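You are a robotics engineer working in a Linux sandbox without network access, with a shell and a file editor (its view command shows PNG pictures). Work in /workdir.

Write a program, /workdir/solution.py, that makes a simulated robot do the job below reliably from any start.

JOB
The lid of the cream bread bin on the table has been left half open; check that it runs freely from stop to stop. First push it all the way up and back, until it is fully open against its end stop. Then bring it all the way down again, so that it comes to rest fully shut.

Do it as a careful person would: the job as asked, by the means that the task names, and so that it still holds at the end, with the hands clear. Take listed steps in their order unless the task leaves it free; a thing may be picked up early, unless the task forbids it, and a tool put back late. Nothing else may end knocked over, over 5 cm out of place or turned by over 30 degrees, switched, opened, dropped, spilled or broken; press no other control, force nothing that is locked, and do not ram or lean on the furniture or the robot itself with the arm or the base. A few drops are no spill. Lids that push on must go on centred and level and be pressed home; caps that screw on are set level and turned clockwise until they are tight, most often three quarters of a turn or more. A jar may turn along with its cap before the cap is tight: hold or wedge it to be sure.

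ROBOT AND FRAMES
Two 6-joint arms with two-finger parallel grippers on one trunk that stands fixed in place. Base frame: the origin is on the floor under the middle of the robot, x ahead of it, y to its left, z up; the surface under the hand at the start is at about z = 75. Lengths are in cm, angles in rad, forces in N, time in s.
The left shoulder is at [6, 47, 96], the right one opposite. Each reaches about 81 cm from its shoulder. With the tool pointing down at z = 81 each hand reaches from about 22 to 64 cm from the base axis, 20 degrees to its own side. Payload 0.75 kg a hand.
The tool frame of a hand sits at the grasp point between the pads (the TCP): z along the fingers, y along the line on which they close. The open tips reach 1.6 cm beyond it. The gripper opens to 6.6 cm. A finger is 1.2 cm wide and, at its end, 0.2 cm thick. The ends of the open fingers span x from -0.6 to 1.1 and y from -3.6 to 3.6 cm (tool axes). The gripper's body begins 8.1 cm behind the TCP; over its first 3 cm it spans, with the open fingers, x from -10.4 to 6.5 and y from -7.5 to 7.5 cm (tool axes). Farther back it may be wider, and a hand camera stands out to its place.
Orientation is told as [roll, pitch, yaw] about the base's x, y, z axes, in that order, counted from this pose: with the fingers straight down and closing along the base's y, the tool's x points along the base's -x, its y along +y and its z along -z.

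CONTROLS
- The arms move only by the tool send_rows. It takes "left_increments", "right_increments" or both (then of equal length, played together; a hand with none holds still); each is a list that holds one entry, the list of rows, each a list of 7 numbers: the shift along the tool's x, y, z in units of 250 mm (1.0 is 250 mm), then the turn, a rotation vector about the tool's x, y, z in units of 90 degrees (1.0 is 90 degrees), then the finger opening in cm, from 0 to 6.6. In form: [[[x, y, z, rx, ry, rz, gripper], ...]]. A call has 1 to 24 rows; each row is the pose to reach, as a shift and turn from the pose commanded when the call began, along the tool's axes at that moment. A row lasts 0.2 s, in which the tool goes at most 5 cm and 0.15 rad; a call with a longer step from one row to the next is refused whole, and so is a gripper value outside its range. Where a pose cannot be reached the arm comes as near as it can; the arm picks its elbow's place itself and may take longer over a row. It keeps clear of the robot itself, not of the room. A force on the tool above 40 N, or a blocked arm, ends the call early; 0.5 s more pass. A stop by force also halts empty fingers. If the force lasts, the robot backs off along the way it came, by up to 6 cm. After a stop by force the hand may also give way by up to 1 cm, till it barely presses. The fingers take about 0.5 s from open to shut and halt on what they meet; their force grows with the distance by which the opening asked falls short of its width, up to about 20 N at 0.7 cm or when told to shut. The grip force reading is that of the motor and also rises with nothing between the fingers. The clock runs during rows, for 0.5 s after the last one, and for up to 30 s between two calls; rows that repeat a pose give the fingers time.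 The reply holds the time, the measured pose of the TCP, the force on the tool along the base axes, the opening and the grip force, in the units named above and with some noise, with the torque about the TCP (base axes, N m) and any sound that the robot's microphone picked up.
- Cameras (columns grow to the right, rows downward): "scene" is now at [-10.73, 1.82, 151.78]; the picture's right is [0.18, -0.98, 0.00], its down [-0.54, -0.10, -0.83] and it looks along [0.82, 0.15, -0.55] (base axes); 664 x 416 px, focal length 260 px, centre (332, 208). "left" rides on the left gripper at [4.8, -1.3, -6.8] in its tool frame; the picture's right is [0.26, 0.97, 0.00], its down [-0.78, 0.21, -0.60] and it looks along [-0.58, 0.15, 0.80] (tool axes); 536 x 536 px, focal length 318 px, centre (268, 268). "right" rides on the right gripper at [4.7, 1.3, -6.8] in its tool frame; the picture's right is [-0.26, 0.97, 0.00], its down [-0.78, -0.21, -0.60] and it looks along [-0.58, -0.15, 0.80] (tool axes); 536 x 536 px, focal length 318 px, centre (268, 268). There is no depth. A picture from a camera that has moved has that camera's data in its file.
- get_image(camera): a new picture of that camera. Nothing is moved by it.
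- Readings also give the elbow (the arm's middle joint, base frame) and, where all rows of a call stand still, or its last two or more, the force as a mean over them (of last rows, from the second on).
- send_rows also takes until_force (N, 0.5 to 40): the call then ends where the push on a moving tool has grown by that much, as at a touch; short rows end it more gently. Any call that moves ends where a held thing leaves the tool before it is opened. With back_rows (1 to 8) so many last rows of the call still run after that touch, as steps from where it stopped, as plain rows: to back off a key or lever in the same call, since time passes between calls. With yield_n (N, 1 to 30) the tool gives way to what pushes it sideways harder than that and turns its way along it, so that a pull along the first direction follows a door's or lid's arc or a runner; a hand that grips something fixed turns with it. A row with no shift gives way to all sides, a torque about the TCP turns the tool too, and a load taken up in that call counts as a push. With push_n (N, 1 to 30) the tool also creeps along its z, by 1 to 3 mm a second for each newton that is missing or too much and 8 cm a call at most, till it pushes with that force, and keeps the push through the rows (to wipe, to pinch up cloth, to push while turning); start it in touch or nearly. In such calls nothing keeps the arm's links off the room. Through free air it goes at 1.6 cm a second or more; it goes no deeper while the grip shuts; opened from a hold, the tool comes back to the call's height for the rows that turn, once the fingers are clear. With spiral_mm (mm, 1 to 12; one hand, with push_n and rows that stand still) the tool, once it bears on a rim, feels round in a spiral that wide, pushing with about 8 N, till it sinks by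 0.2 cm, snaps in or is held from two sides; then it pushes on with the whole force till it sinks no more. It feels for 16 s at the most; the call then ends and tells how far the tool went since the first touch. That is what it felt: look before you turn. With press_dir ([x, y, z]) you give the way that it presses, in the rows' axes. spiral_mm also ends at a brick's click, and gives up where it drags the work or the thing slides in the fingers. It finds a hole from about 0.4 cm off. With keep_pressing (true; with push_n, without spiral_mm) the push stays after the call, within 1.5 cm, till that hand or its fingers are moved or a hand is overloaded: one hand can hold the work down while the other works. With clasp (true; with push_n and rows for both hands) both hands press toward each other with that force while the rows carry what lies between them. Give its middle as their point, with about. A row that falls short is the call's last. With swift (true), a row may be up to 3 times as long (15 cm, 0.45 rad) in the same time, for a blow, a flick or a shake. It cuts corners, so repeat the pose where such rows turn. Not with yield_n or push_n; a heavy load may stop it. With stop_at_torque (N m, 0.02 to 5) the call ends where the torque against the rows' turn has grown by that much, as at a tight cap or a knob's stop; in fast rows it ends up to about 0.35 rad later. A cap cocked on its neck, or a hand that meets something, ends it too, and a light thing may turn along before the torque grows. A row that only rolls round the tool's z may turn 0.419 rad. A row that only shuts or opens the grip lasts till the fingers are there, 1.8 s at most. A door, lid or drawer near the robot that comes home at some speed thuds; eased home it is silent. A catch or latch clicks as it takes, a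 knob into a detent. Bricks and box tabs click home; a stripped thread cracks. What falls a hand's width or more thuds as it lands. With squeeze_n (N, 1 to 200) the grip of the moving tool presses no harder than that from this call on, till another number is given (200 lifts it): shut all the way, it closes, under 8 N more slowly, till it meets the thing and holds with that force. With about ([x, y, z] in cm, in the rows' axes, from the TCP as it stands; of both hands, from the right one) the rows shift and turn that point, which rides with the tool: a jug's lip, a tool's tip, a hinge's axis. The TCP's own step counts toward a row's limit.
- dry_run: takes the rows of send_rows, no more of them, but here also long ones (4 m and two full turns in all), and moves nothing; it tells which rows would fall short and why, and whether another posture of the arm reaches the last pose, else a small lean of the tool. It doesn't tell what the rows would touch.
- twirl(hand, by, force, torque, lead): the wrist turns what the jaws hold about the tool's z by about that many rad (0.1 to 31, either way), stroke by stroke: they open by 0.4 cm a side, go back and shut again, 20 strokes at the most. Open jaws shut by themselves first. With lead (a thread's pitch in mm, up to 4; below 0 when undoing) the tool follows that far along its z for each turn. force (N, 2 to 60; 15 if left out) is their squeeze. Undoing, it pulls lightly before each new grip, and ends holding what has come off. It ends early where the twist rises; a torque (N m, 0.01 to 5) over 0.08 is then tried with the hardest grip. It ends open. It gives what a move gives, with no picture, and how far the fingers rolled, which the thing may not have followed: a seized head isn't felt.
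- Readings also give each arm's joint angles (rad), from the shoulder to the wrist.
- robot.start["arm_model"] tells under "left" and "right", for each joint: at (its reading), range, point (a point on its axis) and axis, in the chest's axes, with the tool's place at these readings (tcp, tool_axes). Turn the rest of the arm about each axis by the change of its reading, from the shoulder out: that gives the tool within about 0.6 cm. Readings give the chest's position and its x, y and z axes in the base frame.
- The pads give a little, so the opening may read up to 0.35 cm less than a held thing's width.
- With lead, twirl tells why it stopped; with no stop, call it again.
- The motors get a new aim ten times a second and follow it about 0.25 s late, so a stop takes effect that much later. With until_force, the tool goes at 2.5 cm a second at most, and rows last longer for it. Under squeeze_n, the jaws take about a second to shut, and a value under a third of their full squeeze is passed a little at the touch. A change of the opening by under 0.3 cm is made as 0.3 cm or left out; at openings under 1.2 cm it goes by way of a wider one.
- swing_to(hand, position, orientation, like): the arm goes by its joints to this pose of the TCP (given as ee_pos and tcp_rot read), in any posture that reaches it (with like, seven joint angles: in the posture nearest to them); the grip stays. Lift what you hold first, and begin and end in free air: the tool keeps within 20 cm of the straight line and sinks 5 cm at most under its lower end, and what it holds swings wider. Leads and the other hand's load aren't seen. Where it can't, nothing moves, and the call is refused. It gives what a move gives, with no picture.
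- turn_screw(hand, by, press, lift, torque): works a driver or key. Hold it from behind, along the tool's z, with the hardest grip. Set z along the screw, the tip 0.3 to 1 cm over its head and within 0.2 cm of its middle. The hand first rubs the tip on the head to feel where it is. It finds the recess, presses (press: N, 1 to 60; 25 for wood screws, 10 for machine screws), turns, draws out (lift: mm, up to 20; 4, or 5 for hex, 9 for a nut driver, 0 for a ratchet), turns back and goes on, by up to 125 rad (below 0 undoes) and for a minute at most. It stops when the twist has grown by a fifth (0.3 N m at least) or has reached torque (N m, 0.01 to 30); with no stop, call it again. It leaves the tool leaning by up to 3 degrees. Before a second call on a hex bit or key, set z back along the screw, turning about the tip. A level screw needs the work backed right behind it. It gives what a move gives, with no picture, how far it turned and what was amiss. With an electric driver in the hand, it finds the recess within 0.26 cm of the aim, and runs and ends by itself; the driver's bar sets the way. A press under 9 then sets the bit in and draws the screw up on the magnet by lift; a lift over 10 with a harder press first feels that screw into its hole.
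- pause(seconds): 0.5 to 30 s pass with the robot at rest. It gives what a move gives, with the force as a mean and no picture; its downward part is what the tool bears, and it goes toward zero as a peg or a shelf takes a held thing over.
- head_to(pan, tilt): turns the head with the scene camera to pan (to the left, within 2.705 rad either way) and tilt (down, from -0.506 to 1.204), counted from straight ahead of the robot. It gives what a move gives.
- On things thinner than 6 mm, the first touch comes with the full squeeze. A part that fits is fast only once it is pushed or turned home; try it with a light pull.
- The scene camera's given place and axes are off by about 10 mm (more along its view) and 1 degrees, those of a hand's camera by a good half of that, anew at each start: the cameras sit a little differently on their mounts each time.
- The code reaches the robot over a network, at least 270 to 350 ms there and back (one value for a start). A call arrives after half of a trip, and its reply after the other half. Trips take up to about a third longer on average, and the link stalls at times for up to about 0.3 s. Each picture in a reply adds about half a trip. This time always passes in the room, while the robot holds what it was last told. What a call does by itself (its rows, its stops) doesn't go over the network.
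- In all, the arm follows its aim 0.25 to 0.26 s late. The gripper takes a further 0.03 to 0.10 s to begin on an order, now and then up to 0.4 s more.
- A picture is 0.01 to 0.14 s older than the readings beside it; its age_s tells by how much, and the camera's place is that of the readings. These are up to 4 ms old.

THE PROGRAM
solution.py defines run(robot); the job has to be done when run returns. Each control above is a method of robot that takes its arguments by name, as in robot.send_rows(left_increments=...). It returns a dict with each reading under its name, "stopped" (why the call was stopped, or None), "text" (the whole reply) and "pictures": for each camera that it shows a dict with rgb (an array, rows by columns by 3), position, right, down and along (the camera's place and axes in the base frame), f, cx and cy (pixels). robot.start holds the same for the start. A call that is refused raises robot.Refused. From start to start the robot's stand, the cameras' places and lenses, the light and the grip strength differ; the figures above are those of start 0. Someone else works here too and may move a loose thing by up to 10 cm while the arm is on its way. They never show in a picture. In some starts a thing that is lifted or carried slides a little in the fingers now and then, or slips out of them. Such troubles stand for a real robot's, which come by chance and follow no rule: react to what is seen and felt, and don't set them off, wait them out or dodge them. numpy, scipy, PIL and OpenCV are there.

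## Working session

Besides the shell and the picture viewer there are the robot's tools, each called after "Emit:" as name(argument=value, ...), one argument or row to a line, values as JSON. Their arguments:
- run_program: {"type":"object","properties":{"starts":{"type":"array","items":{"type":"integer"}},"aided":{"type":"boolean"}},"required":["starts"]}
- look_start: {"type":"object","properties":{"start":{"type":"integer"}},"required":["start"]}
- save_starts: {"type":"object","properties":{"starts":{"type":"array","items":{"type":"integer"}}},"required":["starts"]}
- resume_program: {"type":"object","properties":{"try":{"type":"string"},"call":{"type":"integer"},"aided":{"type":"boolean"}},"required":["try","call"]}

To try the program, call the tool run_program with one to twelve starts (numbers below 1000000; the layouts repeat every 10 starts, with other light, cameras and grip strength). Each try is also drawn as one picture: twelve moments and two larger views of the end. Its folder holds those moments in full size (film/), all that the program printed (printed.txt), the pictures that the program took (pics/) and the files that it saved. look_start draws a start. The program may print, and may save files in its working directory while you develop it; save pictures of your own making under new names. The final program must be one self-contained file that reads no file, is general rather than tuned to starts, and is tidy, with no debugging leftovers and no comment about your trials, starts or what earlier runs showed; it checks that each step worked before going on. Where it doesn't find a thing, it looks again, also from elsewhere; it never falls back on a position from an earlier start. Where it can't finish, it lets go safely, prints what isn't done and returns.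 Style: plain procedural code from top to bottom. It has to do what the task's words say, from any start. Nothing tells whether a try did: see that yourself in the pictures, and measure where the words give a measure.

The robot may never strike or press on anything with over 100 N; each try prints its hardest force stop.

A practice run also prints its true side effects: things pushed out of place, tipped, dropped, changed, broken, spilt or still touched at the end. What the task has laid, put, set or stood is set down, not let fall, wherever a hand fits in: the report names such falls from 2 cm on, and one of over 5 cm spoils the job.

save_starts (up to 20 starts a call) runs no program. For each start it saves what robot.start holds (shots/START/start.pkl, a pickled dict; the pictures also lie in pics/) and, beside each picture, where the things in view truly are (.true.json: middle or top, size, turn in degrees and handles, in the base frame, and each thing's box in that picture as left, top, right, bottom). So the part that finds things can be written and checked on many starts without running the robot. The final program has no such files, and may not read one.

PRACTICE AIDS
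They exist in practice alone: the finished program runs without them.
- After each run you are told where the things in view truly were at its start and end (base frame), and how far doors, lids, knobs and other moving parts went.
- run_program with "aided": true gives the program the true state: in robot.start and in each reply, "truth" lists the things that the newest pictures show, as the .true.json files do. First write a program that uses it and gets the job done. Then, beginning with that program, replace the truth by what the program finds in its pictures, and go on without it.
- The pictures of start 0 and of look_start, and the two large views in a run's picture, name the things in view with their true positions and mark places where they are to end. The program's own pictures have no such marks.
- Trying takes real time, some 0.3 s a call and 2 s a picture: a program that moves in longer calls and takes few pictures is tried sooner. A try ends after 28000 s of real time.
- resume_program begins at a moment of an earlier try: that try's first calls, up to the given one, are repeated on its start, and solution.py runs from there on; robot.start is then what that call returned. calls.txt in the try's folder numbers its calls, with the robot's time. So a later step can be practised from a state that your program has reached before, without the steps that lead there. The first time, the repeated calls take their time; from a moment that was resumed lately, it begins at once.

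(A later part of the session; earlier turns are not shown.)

Emit:
run_program(
  starts=[41,43,42],
  aided=true,
)

```text
start 41: the program ran to its end; ended at 109 s after 64 calls; force stops 0; side effects: none; picture: runs/010_start41/film.png
truly, at the start (base frame, cm): bread bin lid middle [51.5, -10.0, 91.0], turned to 35.0 degrees (shut 0.0, open 78.0); pink bowl middle [46.5, 20.5, 77.5], turned -90.0 degrees; bread slice middle [51.1, -2.7, 76.6]; bread bin middle [50.1, -10.0, 84.2], turned -90.0 degrees; bread slice middle [51.3, -17.2, 76.6]
truly, at the end (base frame, cm): bread bin lid middle [43.3, -9.9, 86.6], turned to -0.0 degrees (shut 0.0, open 78.0); chocolate chip middle [41.8, -57.5, 76.7], turned -122.0 degrees; chocolate chip middle [44.1, -53.7, 76.0], turned 12.0 degrees; chocolate chip middle [42.8, -55.3, 76.0], turned -50.0 degrees; chocolate chip middle [42.8, -58.4, 77.3], turned -26.0 degrees; chocolate chip middle [42.6, -57.2, 76.4], turned -18.0 degrees; chocolate chip middle [45.2, -53.3, 76.0], turned -33.0 degrees; chocolate chip middle [43.4, -57.7, 76.9], turned 67.0 degrees; chocolate chip middle [43.9, -54.8, 76.0], turned -25.0 degrees; chocolate chip middle [42.7, -56.4, 76.0], turned 175.0 degrees; yellow bowl middle [45.6, -56.4, 77.5], turned -90.0 degrees; kitchen scale middle [51.2, 43.5, 75.9], turned -90.0 degrees; chocolate chip middle [45.1, -56.2, 75.9], turned -179.0 degrees; chocolate chip middle [44.5, -58.6, 76.2], turned 156.0 degrees; chocolate chip middle [46.2, -56.9, 75.9], turned -94.0 degrees; pink bowl middle [46.5, 20.5, 77.5], turned -90.0 degrees
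truly, parts that move: bread bin lid turns from 0 (shut) to 78 (open) degrees: 35 at the start, -0 to 78 on the way, -0 at the end; kitchen scale tare button slides from 0 (shut) to 2 (open) mm: -0 at the start, -0 to -0 on the way, -0 at the end
-0.1] w 0.46 [ 1. -1.  1.]   | 43.5 [ 1.   2.2 -0.4] [54.5, -10.0, 76.0] -90.0 0
  lid 44.3 gap 0.43   t 81 tcp [42.54 -7.82 91.62] F [ 8.5 -9.7  0.8] w 0.46 [ 1. -1.  1.]   | 38.8 [ 1.   2.2 -0.3] [54.5, -10.0, 76.0] -90.0 0
  lid 39.4 gap 0.42   t 82 tcp [41.34 -7.81 90.61] F [  8.8 -10.   -2.7] w 0.48 [ 1. -1.  1.]   | 34.4 [ 0.9  2.2 -0.3] [54.5, -10.0, 76.0] -90.0 0
  lid 35.0 gap 0.40   t 84 tcp [40.54 -7.72 89.87] F [ 7.6 -4.9  0.4] w 0.46 [ 1. -0.  1.]   | 31.5 [ 1.   2.2 -0.3] [54.4, -10.0, 76.0] -90.0 0
  lid 31.9 gap 0.36   t 85 tcp [39.43 -7.7  88.56] F [ 7.4 -3.8  3.3] w 0.44 [1. 1. 1.]   | 26.6 [ 1.   2.2 -0.3] [54.4, -10.0, 76.0] -90.0 0
  lid 27.0 gap 0.40   t 86 tcp [38.6  -7.68 87.39] F [ 8.7 -5.3  1.8] w 0.46 [1. 1. 1.]   | 22.6 [ 1.1  2.2 -0.3] [54.4, -10.0, 76.0] -90.0 0
  lid 22.9 gap 0.44   t 88 tcp [37.86 -7.64 86.27] F [ 8.8 -4.5  3. ] w 0.46 [1. 1. 1.]   | 18.9 [ 1.1  2.3 -0.3] [54.4, -10.0, 76.0] -90.0 0
  lid 19.1 gap 0.44   t 89 tcp [37.24 -7.63 85.15] F [ 9.1 -5.1  3.4] w 0.46 [1. 1. 1.]   | 15.3 [ 1.1  2.3 -0.3] [54.4, -9.9, 76.0] -90.0 0
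  lid 15.5 gap 0.45   t 91 tcp [36.63 -7.6  83.88] F [ 8.5 -5.   4. ] w 0.46 [1. 1. 1.]   | 11.4 [ 1.1  2.3 -0.3] [54.4, -9.9, 76.0] -90.0 0
  lid 11.5 gap 0.45   t 92 tcp [36.08 -7.61 82.51] F [ 7.6 -5.3  3.5] w 0.46 [1. 1. 1.]   | 7.3 [ 1.1  2.3 -0.3] [54.4, -9.9, 76.0] -90.0 0
  lid 7.3 gap 0.44   t 95 tcp [36.09 -7.6  82.49] F [-1.3 -1.4 -1.4] w 3.59 [1. 1. 1.]   | 2.9 [1.6 2.2 1.2] [54.4, -9.9, 76.0] -90.0 0
   t 96 tcp [34.35 -7.24 81.65] F [  7.9 -14.6 -11.6] w 3.57 [ 1. -1.  1.]   | -0.0 [0.1 2.6 1.4] [54.4, -9.9, 76.0] -90.0 0
   t 97 tcp [34.82 -7.1  82.01] F [ -5.1  -0.8 -13.8] w 3.63 [-1.  -1.   0.1]   | 0.0 [0.5 2.7 1.7] [54.4, -9.9, 76.0] -90.0 0
   t 98 tcp [35.64 -7.31 83.  ] F [ -4.   -0.6 -13. ] w 3.63 [-1. -1. -1.]   | 3.6 [1.  2.6 1.4] [54.4, -9.9, 76.0] -90.0 0
   t 100 tcp [34.33 -6.11 84.85] F [  7.5 -14.4  -8.3] w 3.57 [ 1. -1.  1.]   | 3.6 [-0.3  3.7  3.2] [54.3, -9.9, 76.0] -90.0 0
   t 102 tcp [30.46 -3.58 86.8 ] F [  5.5 -15.1  -8.8] w 3.57 [ 1. -1.  1.]   | -0.0 [-3.7  6.2  6.5] [54.3, -9.9, 76.0] -90.0 0
   t 105 tcp [ 30.73  -4.73 103.34] F [ 2.4 -1.8 -8.4] w 6.55 [ 1. -1. -1.]   | -0.0 [-3.5  5.1 23. ] [54.3, -9.9, 76.0] -90.0 0
  fit [ 55.32 -10.3   75.77  -0.26  -0.61   0.18  -0.16  -0.06] [0.95 0.94 0.94 0.94 0.93 0.93 0.93] share 0.95 score 28 next 13 at 72
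The lid is seen at about 0 degrees.
Done: the lid ran up to its open stop and back, and rests shut.

start 43: the program crashed; ended at 21 s after 9 calls; force stops 0; side effects: none; picture: runs/010_start43/film.png
truly, at the start (base frame, cm): bread bin lid middle [56.5, -10.0, 91.0], turned to 35.0 degrees (shut 0.0, open 78.0); bread bin middle [55.1, -10.0, 84.2], turned -90.0 degrees; bread slice middle [56.3, -17.1, 76.6]; bread slice middle [56.1, -2.7, 76.6]; pink bowl middle [51.5, 20.5, 77.5], turned -90.0 degrees
truly, at the end (base frame, cm): bread bin lid middle [56.5, -10.0, 91.0], turned to 35.0 degrees (shut 0.0, open 78.0); chocolate chip middle [47.8, -58.4, 77.3], turned -26.0 degrees; chocolate chip middle [48.4, -57.7, 76.9], turned 67.0 degrees; chocolate chip middle [48.9, -54.8, 76.0], turned -25.0 degrees
truly, parts that move: bread bin lid turns from 0 (shut) to 78 (open) degrees: 35 at the start, 35 to 35 on the way, 35 at the end
   t 7 tcp [ 27.92  18.32 114.41] F [-4.3  8.5 -7.1] w 6.6 [0. 0. 0.]   | 35.0 [-17.6  28.3  23.3] [59.5, -10.0, 76.0] None None
  fit [59.18 -9.21 75.5   0.54 35.31 -0.96  0.44  0.39] [0.74 0.77 0.77 0.77 0.24 0.76 0.77] share 0.77 score 57 next 14 at 46
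  from hand left [59.18 -9.21 75.5   0.54 35.31 -0.96  0.44  0.39]
   t 15 tcp [ 27.92 -18.39 114.3 ] F [ -5.4 -11.6  -8.8] w 6.6 [0. 0. 0.]   | 35.0 [-17.6  -8.4  23.2] [59.5, -10.0, 76.0] None None
  fit [59.29 -6.24 76.27  5.18 34.6   0.41  1.39  2.23] [0.79 0.84 0.84 0.84 0.84 0.83 0.83] share 0.84 score 63 next 13 at 70
  from hand right [59.29 -6.24 76.27  5.18 34.6   0.41  1.39  2.23]
Traceback (most recent call last):
  File "solution.py", line 527, in run
    if FORCE.get("off"): seen[:2] += FORCE.pop("off")  # DEV
       ~~~~~~~~~^^^^^^^
ValueError: The truth value of an array with more than one element is ambiguous. Use a.any() or a.all()

start 42: the program ran to its end; ended at 273 s after 144 calls; force stops 0; side effects: none; picture: runs/010_start42/film.png
truly, at the start (base frame, cm): bread bin lid middle [61.5, -5.0, 91.0], turned to 35.0 degrees (shut 0.0, open 78.0); bread slice middle [61.1, 2.3, 76.6]; bread bin middle [60.1, -5.0, 84.2], turned -90.0 degrees; pink bowl middle [56.5, 25.5, 77.5], turned -90.0 degrees
truly, at the end (base frame, cm): bread bin lid middle [52.9, -5.2, 86.6], turned to -0.0 degrees (shut 0.0, open 78.0)
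truly, parts that move: bread bin lid turns from 0 (shut) to 78 (open) degrees: 35 at the start, -0 to 78 on the way, -0 at the end; kitchen scale tare button slides from 0 (shut) to 2 (open) mm: -0 at the start, -0 to -0 on the way, -0 at the end
0.5 -1.9 -0.4] [64.0, -5.0, 76.0] -90.0 0
  lid 14.7 gap 0.37   t 244 tcp [44.58 -7.13 83.46] F [7.1 2.4 2.9] w 0.49 [1. 1. 1.]   | 10.4 [-0.4 -1.9 -0.4] [64.0, -5.0, 76.0] -90.0 0
  lid 11.3 gap 0.45   t 246 tcp [44.15 -7.17 82.27] F [13.   6.8  1.9] w 0.48 [1. 1. 1.]   | 6.9 [-0.5 -2.  -0.4] [64.0, -5.0, 76.0] -90.0 0
  lid 7.7 gap 0.50   t 247 tcp [43.98 -7.19 81.75] F [11.4  6.7  2.1] w 0.47 [1. 1. 1.]   | 5.4 [-0.4 -2.  -0.5] [64.0, -5.1, 76.0] -90.0 0
  lid 6.2 gap 0.51   t 249 tcp [43.85 -7.23 81.24] F [8.4 4.6 4.1] w 0.47 [1. 1. 1.]   | 4.0 [-0.4 -2.  -0.5] [64.0, -5.1, 76.0] -90.0 0
  lid 4.7 gap 0.56 push 5.9   t 250 tcp [43.77 -7.22 81.06] F [10.1  6.3  3.6] w 0.47 [1. 1. 1.]   | 3.4 [-0.4 -2.  -0.4] [64.0, -5.1, 76.0] -90.0 0
  lid 4.1 gap 0.53 push 5.7   t 252 tcp [43.69 -7.23 80.73] F [11.3  6.6  4.2] w 0.47 [1. 1. 1.]   | 2.5 [-0.4 -2.  -0.5] [64.0, -5.1, 76.0] -90.0 0
  lid 3.1 gap 0.55 push 6.6   t 253 tcp [43.57 -7.27 80.39] F [8.6 4.5 4.2] w 0.47 [1. 1. 1.]   | 1.5 [-0.4 -2.1 -0.4] [64.0, -5.1, 76.0] -90.0 0
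  lid 2.1 gap 0.55 push 6.0   t 254 tcp [43.47 -7.28 79.95] F [11.1  7.7  2.8] w 0.47 [1. 1. 1.]   | 0.3 [-0.4 -2.1 -0.5] [64.0, -5.1, 76.0] -90.0 0
  lid 0.9 gap 0.56 push 5.2   t 256 tcp [43.45 -7.3  79.86] F [9.9 3.8 4.8] w 0.47 [1. 1. 1.]   | -0.0 [-0.4 -2.1 -0.4] [64.0, -5.1, 76.0] -89.0 0
  lid 0.6 gap 0.58 push 6.9   t 257 tcp [43.47 -7.29 79.84] F [ 6.4 -0.4 10.6] w 0.47 [1. 1. 1.]   | -0.0 [-0.4 -2.1 -0.5] [64.0, -5.1, 76.0] -89.0 0
  lid 0.5 gap 0.59 push 11.7   t 258 tcp [43.46 -7.3  79.85] F [7.3 2.7 1. ] w 0.47 [1. 1. 1.]   | -0.0 [-0.4 -2.1 -0.5] [64.0, -5.1, 76.0] -89.0 0
   t 260 tcp [42.85 -7.03 79.63] F [1.3 0.5 3. ] w 3.58 [1. 1. 1.]   | -0.0 [-1.  -1.8 -0.7] [64.0, -5.1, 76.0] -89.0 0
   t 261 tcp [43.11 -8.14 79.75] F [  6.2  11.6 -10. ] w 3.58 [-1. -1.  1.]   | -0.0 [-0.8 -2.9 -0.5] [64.0, -5.1, 76.0] -89.0 0
   t 263 tcp [41.01 -8.07 81.63] F [  8.8   9.3 -10.6] w 3.58 [ 1. -1.  1.]   | -0.0 [-2.9 -2.9  1.3] [64.0, -5.1, 76.0] -89.0 0
   t 265 tcp [ 37.83 -10.46  84.68] F [ 8.5  9.6 -8.6] w 3.58 [ 1. -1.  1.]   | -0.0 [-6.1 -5.3  4.4] [64.0, -5.1, 76.0] -89.0 0
   t 269 tcp [ 38.25  -9.42 103.06] F [ 0.3  0.3 -9.8] w 6.57 [ 1. -1. -1.]   | -0.0 [-5.6 -4.2 22.8] [64.0, -5.1, 76.0] -89.0 0
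  fit [61.42 -4.37 76.57  0.64 -0.66  0.1   0.38 -0.06] [0.82 0.82 0.8  0.79 0.76 0.76 0.76] share 0.82 score 28 next 10 at 80
The lid is seen at about 0 degrees.
Done: the lid ran up to its open stop and back, and rests shut.
```

```bash
cd /workdir && python dev/sm.py 010
```

```text
===== 010_start41
 fit [53.61 -9.73 76.68 -0.85 35.22 1.63 -1.38 -1.74] [0.6 0.86 0.86 0.86 0.86 0.87 0.87] share 0.86 score 63 next 13 at 72 | true 35.0
 from hand left [53.61 -9.73 76.68 -0.85 35.22 1.63 -1.38 -1.74] | true 
The lid is seen at about 35 degrees. | true 
 arm ('left', 34, 30, 0.32, 0.78) | true 
 fit [55.01 -9.48 75.72 -0.59 35.06 1.36 -1.92 -2.82] [0.82 0.82 0.28 0.29 0.3 0.29 0.82] share 0.82 score 62 next 61 at 35 | true 35.0
 fit [55. -9.49 75.75 -0.56 35.18 1.57 -1.6 -2.99] [0.76 0.74 0.74 0.74 0.74 0.74 0.73] share 0.76 score 62 next 62 at 35 | true 35.0
 fit [55.09 -9.39 75.82 -0.58 35. 1.62 -1.7 -2.98] [0.67 0.72 0.73 0.73 0.72 0.72 0.73] share 0.66 score 61 next 59 at 35 | true 35.0
 fit [ 55.9 -10.52 76.48 -2.32 77.22 1.6 -0.85 -1.53] [0.65 0.66 0.68 0.68 0.68 0.68 0.68] share 0.68 score 23 next 7 at 66 | true 77.8
 fit [ 55.32 -10.3 75.77 -0.26 -0.61 0.18 -0.16 -0.06] [0.95 0.94 0.94 0.94 0.93 0.93 0.93] share 0.95 score 28 next 13 at 72 | true -0.0
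The lid is seen at about 0 degrees. | true 
Done: the lid ran up to its open stop and back, and rests shut. | true 
push 72.8:15.3 73.7:16.5 74.8:14.9 75.6:10.3 76.8:16.7 77.7:17.2 78.8:20.3
maxgap 0.45 w 0.44
pivot ('[54.5, -10.0, 76.0]', 'None', 'None') ('[54.3, -9.9, 76.0]', '-90.0', '0') maxz 76.0 tilt {'0', 'None'}
===== 010_start42
 fit [62.06 -4.43 76.79 0.3 34.97 -0.09 0.32 -0. ] [0.93 1. 1. 1. 1. 1. 1. ] share 1.00 score 56 next 17 at -4 | true 
The lid is seen at about 35 degrees. | true 
 arm ('right', 34, 24, 0.26, 1.07) | true 
 fit [63.7 -4.6 75.62 0.62 35.35 0.81 0.45 -1.45] [0.89 0.89 0.89 0.89 0.89 0.89 0.89] share 0.89 score 62 next 62 at 35 | true 35.0
 fit [63.71 -4.8 75.48 0.66 35.62 0.73 0.56 -1.52] [0.84 0.83 0.81 0.8 0.8 0.78 0.75] share 0.80 score 63 next 63 at 35 | true 35.0
 fit [63.76 -4.94 75.44 0.7 35.68 0.64 0.56 -1.68] [0.78 0.77 0.74 0.73 0.73 0.72 0.72] share 0.73 score 64 next 64 at 35 | true 35.0
 fit [61.85 -4.48 76.84 0.24 78.16 -0.14 0.36 0.02] [0.69 0.71 0.71 0.71 0.71 0.71 0.71] share 0.71 score 25 next 11 at 60 | true 78.0
 fit [61.93 -4.42 76.79 0.3 77.93 -0.08 0.36 -0. ] [0.83 0.87 0.87 0.9 1. 1. 1. ] share 1.00 score 43 next 12 at 60 | true 77.8
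The lid is seen at about 78 degrees. | true 
 arm ('right', 34, 24, 0.26, 1.07) | true 
 fit [63.61 -4.49 75.78 0.57 77.73 0.99 0.34 -1.14] [0.84 0.84 0.84 0.84 0.84 0.84 0.84] share 0.82 score 25 next 26 at 78 | true 77.8
 fit [63.58 -4.62 75.69 0.58 77.81 1.02 0.39 -1.13] [0.67 0.67 0.69 0.7 0.71 0.69 0.67] share 0.69 score 27 next 27 at 78 | true 77.8
 fit [63.76 -4.9 75.81 0.65 77.28 0.97 0.03 -1.3 ] [0.65 0.64 0.64 0.65 0.61 0.61 0.59] share 0.62 score 25 next 25 at 77 | true 77.8
 fit [61.95 -4.44 76.76 0.34 56.44 -0.1 0.36 -0. ] [0.88 0.91 0.99 0.99 0.99 0.99 0.99] share 0.99 score 44 next 14 at 42 | true 56.3
The lid is seen at about 56 degrees. | true 
 arm ('right', 34, 24, 0.26, 1.08) | true 
 fit [63.78 -4.79 76.2 0.66 55.65 0.86 -0.37 -1.15] [0.83 0.83 0.83 0.83 0.82 0.82 0.82] share 0.83 score 33 next 32 at 56 | true 56.3
 fit [63.69 -4.65 75.51 0.66 56.83 0.79 0.54 -1.31] [0.61 0.62 0.61 0.63 0.64 0.72 0.71] share 0.72 score 27 next 27 at 57 | true 56.3
 fit [63.36 -4.69 75.26 0.66 57.63 1.02 1.73 -1.32] [0.53 0.51 0.52 0.51 0.58 0.55 0.62] share 0.62 score 30 next 31 at 58 | true 56.3
 fit [61.39 -4.5 76.53 0.61 7.81 -0.03 0.52 -0.02] [0.96 0.95 0.95 0.96 0.99 0.99 0.99] share 0.95 score 49 next 8 at 78 | true 8.5
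The lid is seen at about 8 degrees. | true 
 arm ('right', 38, 24, 0.28, 1.05) | true 
 fit [63.2 -4.71 75.61 0.99 8.68 0.32 0.89 -1.71] [0.92 0.93 0.92 0.93 0.93 0.93 0.93] share 0.93 score 49 next 46 at 8 | true 8.5
 fit [63.13 -4.82 75.43 1.02 9.27 0.14 1.2 -1.84] [0.66 0.82 0.81 0.82 0.79 0.79 0.8 ] share 0.80 score 33 next 33 at 9 | true 8.5
 fit [63.13 -5. 75.42 1.06 9.18 0.09 1.25 -1.97] [0.56 0.57 0.76 0.57 0.63 0.74 0.74] share 0.75 score 25 next 26 at 9 | true 8.5
 fit [61.42 -4.37 76.57 0.64 -0.66 0.1 0.38 -0.06] [0.82 0.82 0.8 0.79 0.76 0.76 0.76] share 0.82 score 28 next 10 at 80 | true -0.0
The lid is seen at about 0 degrees. | true 
Done: the lid ran up to its open stop and back, and rests shut. | true 
push 73.0:15.7 74.1:17.2 75.5:16.8 76.4:17.3 77.2:16.8 78.3:18.1 79.3:18.8 80.2:19.0 80.8:26.3 4.7:5.9 4.1:5.7 3.1:6.6 2.1:6.0 0.9:5.2 0.6:6.9 0.5:11.7
maxgap 0.85 w 0.4
pivot ('[64.5, -5.0, 76.0]', '-90.0', '0') ('[64.0, -5.1, 76.0]', '-89.0', '0') maxz 76.0 tilt {'0'}
===== 010_start43
 fit [59.18 -9.21 75.5 0.54 35.31 -0.96 0.44 0.39] [0.74 0.77 0.77 0.77 0.24 0.76 0.77] share 0.77 score 57 next 14 at 46 | true 35.0
 from hand left [59.18 -9.21 75.5 0.54 35.31 -0.96 0.44 0.39] | true 
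 fit [59.29 -6.24 76.27 5.18 34.6 0.41 1.39 2.23] [0.79 0.84 0.84 0.84 0.84 0.83 0.83] share 0.84 score 63 next 13 at 70 | true 35.0
 from hand right [59.29 -6.24 76.27 5.18 34.6 0.41 1.39 2.23] | true 
Traceback (most recent call last): | true 
 File "solution.py", line 527, in run | true 
 if FORCE.get("off"): seen[:2] += FORCE.pop("off") # DEV | true 
ValueError: The truth value of an array with more than one element is ambiguous. Use a.any() or a.all() | true 
push 
maxgap 0 w 6.6
pivot ('[59.5, -10.0, 76.0]', 'None', 'None') ('[59.5, -10.0, 76.0]', 'None', 'None') maxz 76.0 tilt {'None'}
```

```bash
cd /workdir && wc -l solution.py && cat solution.py
```

```text
552 solution.py
"""Rolls the lid of a bread bin up to its open stop, then down until it rests shut."""
import cv2
import numpy as np
from scipy.spatial.transform import Rotation

X, Y, Z = np.eye(3)

# The bin in its own frame: origin on the lid's axis, X to the back, Y along the axis, Z up.
# Lengths are in cm; angles are in degrees, those of parts of the lid counted from its lower edge.
AXIS_HEIGHT = 1.0
LID_RADIUS, LID_HALF_WIDTH = 16.95, 17.93
RIM_Y, RIM_TUBE = 18.57, 0.4
FLOOR_EDGE = np.array([-16.69, 0, -0.7])
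BACK_EDGE = np.array([8.98, 0, 17.36])
SEAM, SEAM_HALF_WIDTH = np.array([0.47, 0, 17.16]), 0.49
BAR_RADIUS, BAR_ANGLE, BAR_TUBE = 20.6, 12.1, 0.38
LETTER_ANGLES = (31.4, 38.3)
SHUT, MIDWAY, OPEN = 0.0, 35.0, 78.0
SEEN_SHUT_BELOW, SEEN_OPEN_ABOVE = SHUT + 1, OPEN - 2

# A pose of the bin is [x, y, z, yaw, lid angle] and the three angles by which the camera is off.
YAW, LID = 3, 4
SCENE_SPREAD = np.array([2, 2, 1.2, 4, 6, 1, 1, 1.0])
HAND_SPREAD = np.array([2.5, 2.5, 1.5, 1.5, 2, 4, 4, 4])
MIN_BODY_SHARE, MIN_LID_SCORE = 0.55, 12
RANDOM = np.random.default_rng(0)

# The robot.
TABLE_Z = 75.0
SIDES = {"left": 1, "right": -1}
FINGERS_DOWN = np.diag([-1.0, 1, -1])
JOINTS = [0, 1, 3, 4, 5, 6]
ELBOW, WRIST = 2, 4
JOINT_FRICTION = np.array([0.007, 0.012, 0.011, 0, 0, 0])
ELBOW_UP_POSTURE = np.array([0.9, 0.3, 1.8, -0.9, 0.55, 0.0])
TIP_CORNERS_MIDDLE, TIP_CORNERS_APART = np.array([0.9, 0, 1.8]), 6.7
WIDE, AROUND_BAR = 6.6, 3.6
ATTEMPTS = 5
NOTES = []; np.set_printoptions(precision=2, suppress=True, linewidth=200)  # DEV


# ---------------------------------------------------------------- the bin's outline in a picture

def radial(angle):
    """Unit vector(s) from the lid's axis, at an angle above the front."""
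    angle = np.radians(angle)
    return np.stack([-np.cos(angle), 0 * angle, np.sin(angle)], -1)


def unit(vectors):
    return vectors / np.linalg.norm(vectors, axis=-1, keepdims=True)


def with_lid(pose, lid):
    return np.r_[pose[:LID], lid, pose[LID + 1:]]


def outline(lid, eye):
    """Points on the edges seen from eye, each with the step in (grey, cream) expected across it."""
    parts = []

    def add(points, along, across, step, on_lid=False):
        count = len(points)
        parts.append((points, np.broadcast_to(along, (count, 3)), np.broadcast_to(across, (count, 3)),
                      np.tile(step, (count, 1)), np.full(count, on_lid)))

    def span(half_width, count):
        return np.linspace(-half_width, half_width, count)[:, None] * Y

    add(span(17, 35) + FLOOR_EDGE, Y, X, [0, 20])
    add(span(17, 35) + BACK_EDGE, Y, -X, [0, 15])
    if lid > 6:
        add(span(17, 35) + LID_RADIUS * radial(lid - 0.2), Y, radial(lid + 90), [6, -20], True)
    bar = BAR_RADIUS * radial(lid + BAR_ANGLE)
    beside_bar = unit(np.cross(Y, bar - eye))
    arc = np.arange(3, 90, 3.5)
    arc = arc[radial(arc) @ eye > 20]
    covered = arc[arc > lid + 3]
    for sign, letters in zip((-1, 1), lid + np.array(LETTER_ANGLES)):
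        add(span(17, 18) + SEAM + sign * SEAM_HALF_WIDTH * X, Y, sign * X, [15, 0])
        add(span(4.5, 15) + bar + sign * BAR_TUBE * beside_bar, Y, sign * beside_bar, [0, 20], True)
        if letters < 85:
            add(span(2.4, 12) + LID_RADIUS * radial(letters), Y, sign * radial(letters + 90), [12, 0], True)
        if sign * eye[1] < LID_HALF_WIDTH:
            add(LID_RADIUS * radial(covered) + sign * LID_HALF_WIDTH * Y, radial(covered + 90), -sign * Y, [6, 0])
            rim = LID_RADIUS * radial(arc) + sign * RIM_Y * Y
            outward = unit(np.cross(radial(arc + 90), eye - rim))
            outward *= np.sign(sign * outward[:, 1:2])
            add(rim + RIM_TUBE * outward, radial(arc + 90), outward, [6, 0])
    edges = dict(zip(("points", "along", "across", "step", "on_lid"), map(np.concatenate, zip(*parts))))
    return {**edges, "lid": lid}


def make_view(picture, anchor=None, shift=0):
    """A picture as grey and cream channels with its camera, whose error of angle turns about anchor."""
    smooth = cv2.GaussianBlur(picture["rgb"].astype(np.float32), (0, 0), 0.7)
    grey = smooth.mean(2)
    cream = (smooth[..., :2].mean(2) - smooth[..., 2]) / (grey + 30)
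    place = np.array(picture["position"]) + shift
    return {"image": np.dstack([grey / 255, cream]), "place": place, "anchor": place if anchor is None else anchor,
            "axes": np.array([picture["right"], picture["down"], picture["along"]]),
            "f": picture["f"], "centre": np.array([picture["cx"], picture["cy"]]) - 0.5}


def bin_to_camera(view, poses):
    """The turns and shifts that take the bin's frame to the camera's, one for each pose."""
    axes = view["axes"] @ Rotation.from_rotvec(-poses[:, 5:], degrees=True).as_matrix()
    shifts = np.einsum("kij,kj->ki", axes, poses[:, :3] - view["anchor"])
    shifts -= view["axes"] @ (view["place"] - view["anchor"])
    return axes @ Rotation.from_euler("z", poses[:, [YAW]], degrees=True).as_matrix(), shifts


def eye_in_bin(view, pose):
    turns, shifts = bin_to_camera(view, pose[None])
    return -turns[0].T @ shifts[0]


def project(view, poses, edges, offset=0):
    """The pixels of the edges' points, moved by offset, for each pose."""
    turns, shifts = bin_to_camera(view, poses)
    rolls = Rotation.from_euler("y", poses[:, [LID]] - edges["lid"], degrees=True).as_matrix()
    points = edges["points"] + offset
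    points = np.where(edges["on_lid"][:, None], points @ rolls.transpose(0, 2, 1), points)
    points = points @ turns.transpose(0, 2, 1) + shifts[:, None]
    return points[..., :2] / np.maximum(points[..., 2:], 1) * view["f"] + view["centre"]


def sample(image, pixels):
    values = cv2.remap(image, pixels.reshape(len(pixels), -1, 2).astype(np.float32), None, cv2.INTER_LINEAR,
                       borderMode=cv2.BORDER_CONSTANT, borderValue=(np.nan, np.nan))
    return values.reshape(pixels.shape)


def contrast(view, poses, edges, gap):
    """For each pose and point, from -1 to 1, how well the picture changes as expected over gap cm to either side."""
    distance = np.linalg.norm(poses[:, :3].mean(0) - view["place"])
    image = cv2.GaussianBlur(view["image"], (0, 0), 0.5 * gap * view["f"] / distance)
    before, behind = (sample(image, project(view, poses, edges, sign * gap * edges["across"])) for sign in (-1, 1))
    return np.tanh(np.nan_to_num(((behind - before) * edges["step"]).sum(-1)) / 2)


def match_edges(view, pose, edges, reach):
    """Seeks each edge within reach pixels: its pixel and normal, and whether it is found and in the picture."""
    pixels, ahead, beside = (project(view, pose[None], edges, 0.1 * way)[0]
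                             for way in (0, edges["along"], edges["across"]))
    tangents = unit(ahead - pixels)
    normals = tangents[:, ::-1] * [1, -1]
    normals *= np.sign(((beside - pixels) * normals).sum(1))[:, None]
    offsets = np.arange(-reach - 1, reach + 1.01, 0.25)
    patches = (pixels[:, None, None] + offsets[:, None, None] * normals[:, None, None]
               + np.arange(-2, 3)[:, None] * tangents[:, None, None])
    profiles = (sample(view["image"], patches).mean(2) * edges["step"][:, None]).sum(-1)
    slopes = profiles[:, 8:] - profiles[:, :-8]
    in_picture = np.isfinite(slopes).all(1)
    slopes = np.nan_to_num(slopes)
    peak, height = slopes.argmax(1), slopes.max(1)
    weights = np.clip(slopes - 0.7 * height[:, None], 0, None) * (abs(np.arange(slopes.shape[1]) - peak[:, None]) <= 6)
    offset = weights @ offsets[4:-4] / np.maximum(weights.sum(1), 1e-9)
    found = in_picture & (height > 0.2) & (peak > 0) & (peak < slopes.shape[1] - 1)
    return pixels + offset[:, None] * normals, normals, found, in_picture


def rough_fit(view, guess, spread):
    """Lays the outline roughly on the picture, by a random search that narrows from blurred edges to sharp ones."""
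    pose, covariance = guess, np.diag((1.3 * spread) ** 2)
    for gap in (2.2, 1.2, 0.7, 0.4):
        edges = outline(pose[LID], eye_in_bin(view, pose))
        for _ in range(3):
            poses = RANDOM.multivariate_normal(pose, covariance, 1000)
            scores = contrast(view, poses, edges, gap).sum(1) - 0.5 * (((poses - guess) / spread) ** 2).sum(1)
            best = poses[np.argsort(-scores)[:50]]
            pose, covariance = best.mean(0), 0.3 * covariance + 0.9 * np.cov(best.T)
    return pose


def fine_fit(view, pose, guess, spread):
    """Draws the outline onto the nearest edges: the new pose, and the share of the body's outline that lies on one."""
    guess = with_lid(guess, pose[LID])
    for reach in (6, 4, 3, 2):
        edges = outline(pose[LID], eye_in_bin(view, pose))
        pixels, normals, found, in_picture = match_edges(view, pose, edges, reach)
        for _ in range(6):
            nudged = pose + 1e-3 * np.vstack([np.zeros(8), np.eye(8)])
            misses = ((project(view, nudged, edges) - pixels) * normals).sum(-1)
            miss, slope = misses[0], (misses[1:] - misses[0]) / 1e-3
            weighted = slope * found / (2 + 2 * (3 * miss / reach) ** 2) ** 2
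            pose = pose - np.linalg.solve(weighted @ slope.T + np.diag(spread ** -2),
                                          weighted @ miss + (pose - guess) / spread ** 2)
    body = ~edges["on_lid"]
    return pose, (body & found & (abs(miss) < 1)).sum() / max((body & in_picture).sum(), 0.6 * body.sum())


def lid_score(view, pose):
    """How clearly the lid shows at the pose's angle. A mere sheen shows as well a little to either side."""
    edges = outline(pose[LID], eye_in_bin(view, pose))
    poses = np.array([with_lid(pose, pose[LID] + aside) for aside in (0, -5, 5)])
    here, *flanks = contrast(view, poses, edges, 0.5) @ edges["on_lid"]
    return here - max(0, min(flanks))


def fit_bin(view, guess, spread, lowest=SHUT - 4, highest=OPEN + 4):
    """The bin's pose near guess, with the lid between two angles; None if the picture doesn't show it so."""
    fits = [fine_fit(view, rough_fit(view, with_lid(guess, lid), spread), guess, spread)
            for lid in np.linspace(lowest, highest, 7)]
    body = max(fits, key=lambda fit: fit[1])[0]
    poses = [with_lid(body, lid) for lid in np.arange(lowest + 0.5, highest)]
    pose, share = fine_fit(view, max(poses, key=lambda pose: lid_score(view, pose)), guess, spread)
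    sc = np.array([lid_score(view, p) for p in poses]); far = abs(np.array(poses)[:, LID] - pose[LID]) > (5 if highest - lowest > 10 else -1)  # DEV
    NOTES[:] = [[f[1] for f in fits], share, lid_score(view, pose), sc[far].max(), np.array(poses)[far, LID][sc[far].argmax()]]  # DEV
    print("  fit", pose, np.array(NOTES[0]), "share %.2f score %.0f next %.0f at %.0f" % tuple(NOTES[1:]))  # DEV
    good = share > MIN_BODY_SHARE and lid_score(view, pose) > MIN_LID_SCORE and lowest < pose[LID] < highest
    return pose if good else None


def search_table(view, spread):
    """The bin's pose, wherever it stands in front of the robot; None if the view doesn't show it."""
    grid = np.meshgrid(np.arange(40, 80, 1.5), np.arange(-45, 46, 1.5), TABLE_Z + AXIS_HEIGHT,
                       np.arange(-24, 25, 8), MIDWAY, 0, 0, 0)
    poses = np.stack(grid, -1).reshape(-1, 8)
    edges = outline(MIDWAY, (view["place"] - poses[:, :3].mean(0)) * [1, 0, 1])
    scores = contrast(view, poses, edges, 1.2) @ ~edges["on_lid"]
    for _ in range(3):
        guess = poses[scores.argmax()]
        pose = fit_bin(view, guess, spread)
        if pose is not None:
            return pose
        scores[np.linalg.norm(poses[:, :2] - guess[:2], axis=1) < 4] = -np.inf
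    return None


def camera_shift(pictures, tcp, axes):
    """How far the hand camera sits from its given place, from the dark fingertips that all its pictures share."""
    grey = cv2.GaussianBlur(np.max([picture["rgb"].mean(2) for picture in pictures], 0), (0, 0), 1)
    height, width = grey.shape
    level = 0.6 * np.median(grey[height // 5:height // 2, 2 * width // 5:3 * width // 5])
    dark = cv2.morphologyEx((grey < level).astype(np.uint8), cv2.MORPH_OPEN, np.ones((5, 5)))
    _, labels, stats, _ = cv2.connectedComponentsWithStats(dark)
    rows, columns = np.nonzero((labels > 0) & (stats[labels, cv2.CC_STAT_AREA] > 5000))
    if not len(rows):
        return np.zeros(3)
    view = make_view(pictures[-1])
    rays = []
    for side in (-1, 1):
        corner = np.argmin(np.where(side * (columns - width / 2) > 0, 3 * rows + 2 * side * columns, np.inf))
        rays.append(np.r_[([columns[corner], rows[corner]] - view["centre"]) / view["f"], 1] @ view["axes"])
    depths = np.linalg.lstsq(np.c_[-rays[0], rays[1]], TIP_CORNERS_APART * axes[:, 1], rcond=None)[0]
    corners = view["place"] + depths[:, None] * rays
    shift = tcp + axes @ TIP_CORNERS_MIDDLE - corners.mean(0)
    mismatch = np.linalg.norm(corners[1] - corners[0] - TIP_CORNERS_APART * axes[:, 1])
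    print("  shift", (axes.T @ shift).round(2), round(mismatch, 2))  # DEV
    return shift if mismatch < 0.5 and np.linalg.norm(shift) < 5 else np.zeros(3)


# ---------------------------------------------------------------- the arm

def kinematics(robot, hand, angles):
    """The TCP, the tool's axes and the Jacobian at these angles of the six joints."""
    model = robot.start["arm_model"][hand]
    turn, shift = np.transpose(robot.start["chest axes"]), np.array(robot.start["chest position"])
    spins, points = [], []
    for joint, angle in zip(JOINTS, angles):
        axis, point = unit(np.array(model["axis"][joint])), np.array(model["point"][joint])
        spins.append(turn @ axis)
        points.append(shift + turn @ point)
        turn = turn @ Rotation.from_rotvec(axis * (angle - model["at"][joint])).as_matrix()
        shift = points[-1] - turn @ point
    tcp = shift + turn @ model["tcp"]
    return tcp, turn @ np.transpose(model["tool_axes"]), np.c_[np.cross(spins, tcp - points), spins].T


def solve_posture(robot, hand, point, axes):
    """Joint angles for a pose of the tool, and their margin (rad) from limits and straight joints."""
    angles = ELBOW_UP_POSTURE
    for _ in range(40):
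        tcp, now, jacobian = kinematics(robot, hand, angles)
        error = np.r_[point - tcp, Rotation.from_matrix(axes @ now.T).as_rotvec()]
        if abs(error).max() < 0.005:
            low, high = np.array(robot.start["arm_model"][hand]["range"])[JOINTS].T
            return angles, min(*(angles - low), *(high - angles), angles[ELBOW] - 0.45, abs(angles[WRIST]))
        step = np.linalg.lstsq(jacobian, error, rcond=None)[0]
        angles = angles + step / max(1, abs(step).max() / 0.25)
    return angles, -np.inf


def tool_axes(hand, pitch, lean, yaw):
    """Fingers pitched down towards the bin, leaning along the bar away from their shoulder, closing across it."""
    forward, inward = -radial(pitch), -SIDES[hand] * Y
    cos, sin = np.cos(np.radians(lean)), np.sin(np.radians(lean))
    z, x = cos * forward + sin * inward, sin * forward - cos * inward
    return Rotation.from_euler("z", yaw, degrees=True).as_matrix() @ np.c_[x, np.cross(z, x), z]


def grip_point(arm, pose, lid, back=0.0):
    """Where the TCP holds the bar with the lid at an angle, or back cm short of it."""
    on_bar = BAR_RADIUS * radial(lid + BAR_ANGLE) + 1.5 * SIDES[arm["hand"]] * Y
    return pose[:3] + Rotation.from_euler("z", pose[YAW], degrees=True).apply(on_bar) - back * arm["axes"][:, 2]


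def choose_arm(robot, pose):
    """The hand and the fixed tool axes that follow the whole arc most comfortably; None if none reaches."""
    best, best_rating = None, -np.inf
    for hand in SIDES:
        if FORCE.get("hand", hand) != hand: continue  # DEV
        for pitch in (46, 42, 38, 34):
            for lean in (12, 18, 24, 30):
                if FORCE.get("lean", lean) != lean: continue  # DEV
                arm = {"hand": hand, "axes": tool_axes(hand, pitch, lean, pose[YAW]), "slack": np.zeros(6)}
                points = [grip_point(arm, pose, lid) for lid in np.linspace(OPEN + 4, SHUT - 4, 5)]
                postures, margins = zip(*(solve_posture(robot, hand, point, arm["axes"]) for point in points))
                # The straighter the elbow, the more of its friction shows in the force.
                elbow = min(posture[ELBOW] for posture in postures)
                rating = min(*margins, 0.3) + 0.5 * min(elbow, 1.15) + 0.003 * (pitch - lean + SIDES[hand] * pose[1])
                if min(margins) > 0.05 and rating > best_rating:
                    best, best_rating = arm, rating
                    note = hand, pitch, lean, round(float(min(margins)), 2), round(float(elbow), 2)  # DEV
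    print("  arm", best and note)  # DEV
    return best


def take_readings(arm, reply):
    """Notes the arm's readings; False if the move was stopped."""
    for key, name in (("tcp", "ee_pos"), ("turn", "tcp_rot"), ("joints", "joint angles"),
                      ("force", "contact_force"), ("width", "grip_width")):
        arm[key] = np.array(reply[f"{arm['hand']}_{name}"])
    if reply["stopped"]:
        arm["slack"] = np.zeros(6)
    trace(arm, reply)  # DEV
    return not reply["stopped"]


def swing(robot, arm, point):
    """Swings the hand through free air to point, into the posture that the arc needs; False if it can't."""
    posture = np.zeros(7)
    posture[JOINTS] = solve_posture(robot, arm["hand"], point, arm["axes"])[0]
    angles = Rotation.from_matrix(arm["axes"] @ FINGERS_DOWN).as_euler("xyz")
    try:
        reply = robot.swing_to(hand=arm["hand"], position=point.tolist(), orientation=angles.tolist(),
                               like=posture.tolist())
    except robot.Refused:
        print("  swing refused")  # DEV
        return False
    return take_readings(arm, reply) and np.linalg.norm(arm["tcp"] - point) < 4


def park(robot, hand):
    """Takes the hand high and to its own side, clear of the table and out of the head's view."""
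    for x, y in ((26, 40), (32, 36), (30, 46)):
        try:
            if not robot.swing_to(hand=hand, position=[x, y * SIDES[hand], TABLE_Z + 37],
                                  orientation=[0, 0, 0])["stopped"]:
                return
        except robot.Refused:
            print("  park refused")  # DEV
            continue


def send_shifts(robot, arm, shifts, opening, take_up=np.zeros(6)):
    """Shifts the tool row by row (base axes, cm), with a further shift and turn take_up in every row."""
    rows = [np.r_[(shift + take_up[:3]) @ arm["axes"] / 25, take_up[3:] @ arm["axes"] / (np.pi / 2), opening].tolist()
            for shift in shifts]
    return take_readings(arm, robot.send_rows(**{arm["hand"] + "_increments": [rows]}))


def step_along(robot, arm, shifts, opening):
    """Like send_shifts, but first takes up the friction of each joint that has to turn back."""
    jacobian = kinematics(robot, arm["hand"], arm["joints"][JOINTS])[2]
    turns = np.linalg.lstsq(jacobian, np.r_[shifts[-1], 0, 0, 0], rcond=None)[0]
    before, arm["slack"] = arm["slack"], np.clip(arm["slack"] + turns / 0.004, -1, 1)
    return send_shifts(robot, arm, shifts, opening, jacobian @ (JOINT_FRICTION * (arm["slack"] - before)))


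def move_to(robot, arm, point, opening, tolerance):
    """Moves the TCP straight to point and corrects what it trails by; False if it doesn't get there."""
    for _ in range(4):
        way = point - arm["tcp"]
        count = int(np.clip(np.linalg.norm(way) / 1.2 + 1, 2, 24))
        if not step_along(robot, arm, np.linspace(0, way, count + 1)[1:], opening):
            return False
        # The tool's x lies along the bar, where a miss matters least.
        miss = np.linalg.norm((point - arm["tcp"]) @ arm["axes"] * [0.3, 1, 1])
        if miss < tolerance:
            return True
    return miss < tolerance + 0.5


def set_fingers(robot, arm, opening):
    return send_shifts(robot, arm, np.zeros((3, 3)), opening)


def holds_bar(arm):
    return 0.08 < arm["width"] < 1.4


# ---------------------------------------------------------------- the steps of the job

def take_picture(robot, camera):
    return robot.get_image(camera=camera)["pictures"][camera]


def find_bin(robot):
    """Looks for the bin with the head turned several ways, then from either hand; None if it isn't found."""
    for pan, tilt in ((0, 0.8), (-0.4, 0.7), (0.4, 0.7)):
        if FORCE.pop("blind", 0): robot.head_to(pan=pan, tilt=tilt); break  # DEV
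        robot.head_to(pan=pan, tilt=tilt)
        pose = search_table(make_view(take_picture(robot, "scene")), SCENE_SPREAD)
        if pose is not None:
            return pose
    for hand, side in SIDES.items():
        arm = {"hand": hand, "axes": tool_axes(hand, 60, 12, 0)}
        if swing(robot, arm, np.array([28, 18 * side, TABLE_Z + 40])):
            view = make_view(take_picture(robot, hand), arm["tcp"])
            pose = search_table(view, np.maximum(SCENE_SPREAD, HAND_SPREAD))
            print("  from hand", hand, pose)  # DEV
            if FORCE.pop("blind2", 0): pose = None  # DEV
        park(robot, hand)
        if pose is not None:
            return pose
    return None


def take_handle(robot, arm, seen, pictures):
    """Closes in on the bar under the hand camera and grips it. The bin's pose as the arm reads it, or None."""
    pose = np.r_[seen[:LID + 1], 0, 0, 0]
    for back, spread in ((18, HAND_SPREAD), (13, HAND_SPREAD / 2), (10, HAND_SPREAD / 2)):
        if not move_to(robot, arm, grip_point(arm, pose, MIDWAY, back), WIDE, 1.5):
            return None
        pictures.append(take_picture(robot, arm["hand"]))
        axes = Rotation.from_euler("xyz", arm["turn"]).as_matrix() @ FINGERS_DOWN
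        view = make_view(pictures[-1], arm["tcp"], camera_shift(pictures, arm["tcp"], axes))
        before, pose = pose, fit_bin(view, pose, spread, seen[LID] - 2, seen[LID] + 2)
        if pose is None:
            return None
    if np.linalg.norm(pose[:3] - before[:3]) > 2:
        return None
    for back, tolerance in ((6, 0.7), (2.5, 0.5), (0, 0.4)):
        if not move_to(robot, arm, grip_point(arm, pose, pose[LID], back), AROUND_BAR, tolerance):
            return None
    return pose if set_fingers(robot, arm, 0) and holds_bar(arm) else None


def roll(robot, arm, pose, degrees):
    """Rolls the held lid on by so many degrees and notes its angle in pose. False if the hand has lost it."""
    points = grip_point(arm, pose, pose[LID] + np.linspace(0, degrees, 4))
    moved = step_along(robot, arm, points[1:] - points[0], 0)
    angles = np.arange(SHUT - 15, OPEN + 15, 0.1)
    gaps = np.linalg.norm(grip_point(arm, pose, angles) - arm["tcp"], axis=1)
    pose[LID] = angles[gaps.argmin()]
    print("  lid %.1f gap %.2f" % (angles[gaps.argmin()], gaps.min()), end="")  # DEV
    if FORCE.get("lose") and degrees < 0 and abs(pose[LID] - FORCE["lose"][0]) < 2.1: FORCE["lose"].pop(0); return False  # DEV
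    return moved and holds_bar(arm) and gaps.min() < 2.5


def roll_to(robot, arm, pose, goal):
    """Rolls the held lid to about this angle. False if it doesn't follow."""
    way = np.sign(goal - pose[LID])
    for _ in range(30):
        if way * (goal - pose[LID]) < 1:
            return True
        if not roll(robot, arm, pose, np.clip(goal - pose[LID], -4, 4)):
            return False
    return False


def roll_to_stop(robot, arm, pose, stop):
    """Takes the held lid along its arc, then feels for the stop degree by degree. True once it has borne on it."""
    way, overrun = (1, 5) if stop == OPEN else (-1, 10)
    # The joints' friction shows in the force, so it has to settle in a run-up before the feeling begins.
    if way * (stop - pose[LID]) < 12 and not roll_to(robot, arm, pose, stop - 14 * way):
        return False
    if not roll_to(robot, arm, pose, stop - 6 * way):
        return False
    forward = way * unit(grip_point(arm, pose, stop + 1) - grip_point(arm, pose, stop))
    pushes = [-arm["force"] @ forward]
    for _ in range(round(way * (stop - pose[LID])) + overrun):
        if not roll(robot, arm, pose, way):
            return False
        pushes.append(-arm["force"] @ forward)
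        print(" push %.1f" % pushes[-1], end="")  # DEV
        if len(pushes) > 4:
            earlier, last = pushes[-2:] - np.median(pushes[-5:-2])
            if last > 4.5 or min(earlier, last) > 3:
                return send_shifts(robot, arm, [-0.7 * forward], 0)
    return False


def let_go(robot, arm):
    """Opens the fingers, draws them straight off the bar and lifts the hand over the bin."""
    start = arm["tcp"]
    set_fingers(robot, arm, AROUND_BAR)
    for back in (1, 3, 8):
        move_to(robot, arm, start - back * arm["axes"][:, 2], AROUND_BAR, 1.0)
    move_to(robot, arm, np.r_[arm["tcp"][:2], max(arm["tcp"][2], TABLE_Z + 28)], WIDE, 3.0)


def work_lid(robot, arm, seen, opened, pictures):
    """One go at the lid: up to its open stop unless it has been there, then down. True once it has been there."""
    pictures.append(take_picture(robot, arm["hand"]))
    if not swing(robot, arm, grip_point(arm, seen, MIDWAY, 18)):
        return opened
    try:
        pose = take_handle(robot, arm, seen, pictures)
        if pose is not None and not opened:
            felt = roll_to_stop(robot, arm, pose, OPEN)
            check = fit_bin(make_view(take_picture(robot, "scene")), seen, SCENE_SPREAD / 2, OPEN - 20)
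            opened = felt if check is None else check[LID] > SEEN_OPEN_ABOVE
            if opened and FORCE.pop("doubt", 0): opened = False  # DEV
        if pose is not None and opened and holds_bar(arm):
            # A light load from above keeps the loose bin from being drawn along.
            send_shifts(robot, arm, [-0.4 * Z], 0)
            roll_to_stop(robot, arm, pose, SHUT)
    except robot.Refused as refusal:
        print(f"A move was refused: {refusal}")
    let_go(robot, arm)
    return opened


def run(robot):
    FORCE.update(FORCED(robot))  # DEV
    for hand in SIDES:
        park(robot, hand)
    opened, hand_pictures = False, {hand: [robot.start["pictures"][hand]] for hand in SIDES}
    for attempt in range(ATTEMPTS + 1):
        seen = find_bin(robot)
        if seen is None:
            trouble = "the bread bin is not to be seen"
            break
        if FORCE.get("off"): seen[:2] += FORCE.pop("off")  # DEV
        print(f"The lid is seen at about {round(np.clip(seen[LID], SHUT, OPEN))} degrees.")
        if opened and seen[LID] < SEEN_SHUT_BELOW:
            print("Done: the lid ran up to its open stop and back, and rests shut.")
            return
        opened = opened or seen[LID] > SEEN_OPEN_ABOVE
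        arm = choose_arm(robot, seen)
        if arm is None or attempt == ATTEMPTS:
            trouble = "its handle is out of reach" if arm is None else f"{ATTEMPTS} goes did not get it there"
            break
        opened = work_lid(robot, arm, seen, opened, hand_pictures[arm["hand"]])
        park(robot, arm["hand"])
    missing = "resting shut" if opened else "at its open stop, nor shut after that"
    print(f"Not done: the lid was not seen {missing}; {trouble}.")
FORCE = {}; DEVTRACE = 1  # DEV
def FORCED(robot):  # DEV
    k = round(robot.start["head pan, tilt"][0] * 1000) if "head pan, tilt" in robot.start else 0  # DEV
    x = [t for t in robot.start["truth"] if t["name"] == "bread bin lid"][0]["pivot"][0]  # DEV
    if x < 57: return {"hand": "left", "blind": 1, "lose": [8]}  # DEV
    if x < 62: return {"off": np.array([6., 6.]), "blind": 1, "blind2": 1, "lose": [10]}  # DEV
    return {"doubt": 1, "lose": [58, 10], "lean": 24}  # DEV
def trace(arm, reply):  # DEV
    if not DEVTRACE: return  # DEV
    d = {t["name"]: t for t in reply.get("truth", [])}  # DEV
    l, b = d.get("bread bin lid", {}), d.get("bread bin", {})  # DEV
    print("   t %.0f" % reply["t"], "tcp", arm["tcp"], "F", arm["force"], "w", arm["width"], arm.get("slack", np.zeros(3))[:3].round(1), reply["stopped"] or "", "REACH" if "reach" in reply["text"] else "", "|", l.get("now"), l.get("handles") and (arm["tcp"] - l["handles"][0]).round(1), l.get("pivot"), b.get("yaw"), b.get("tilt"))  # DEV
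```

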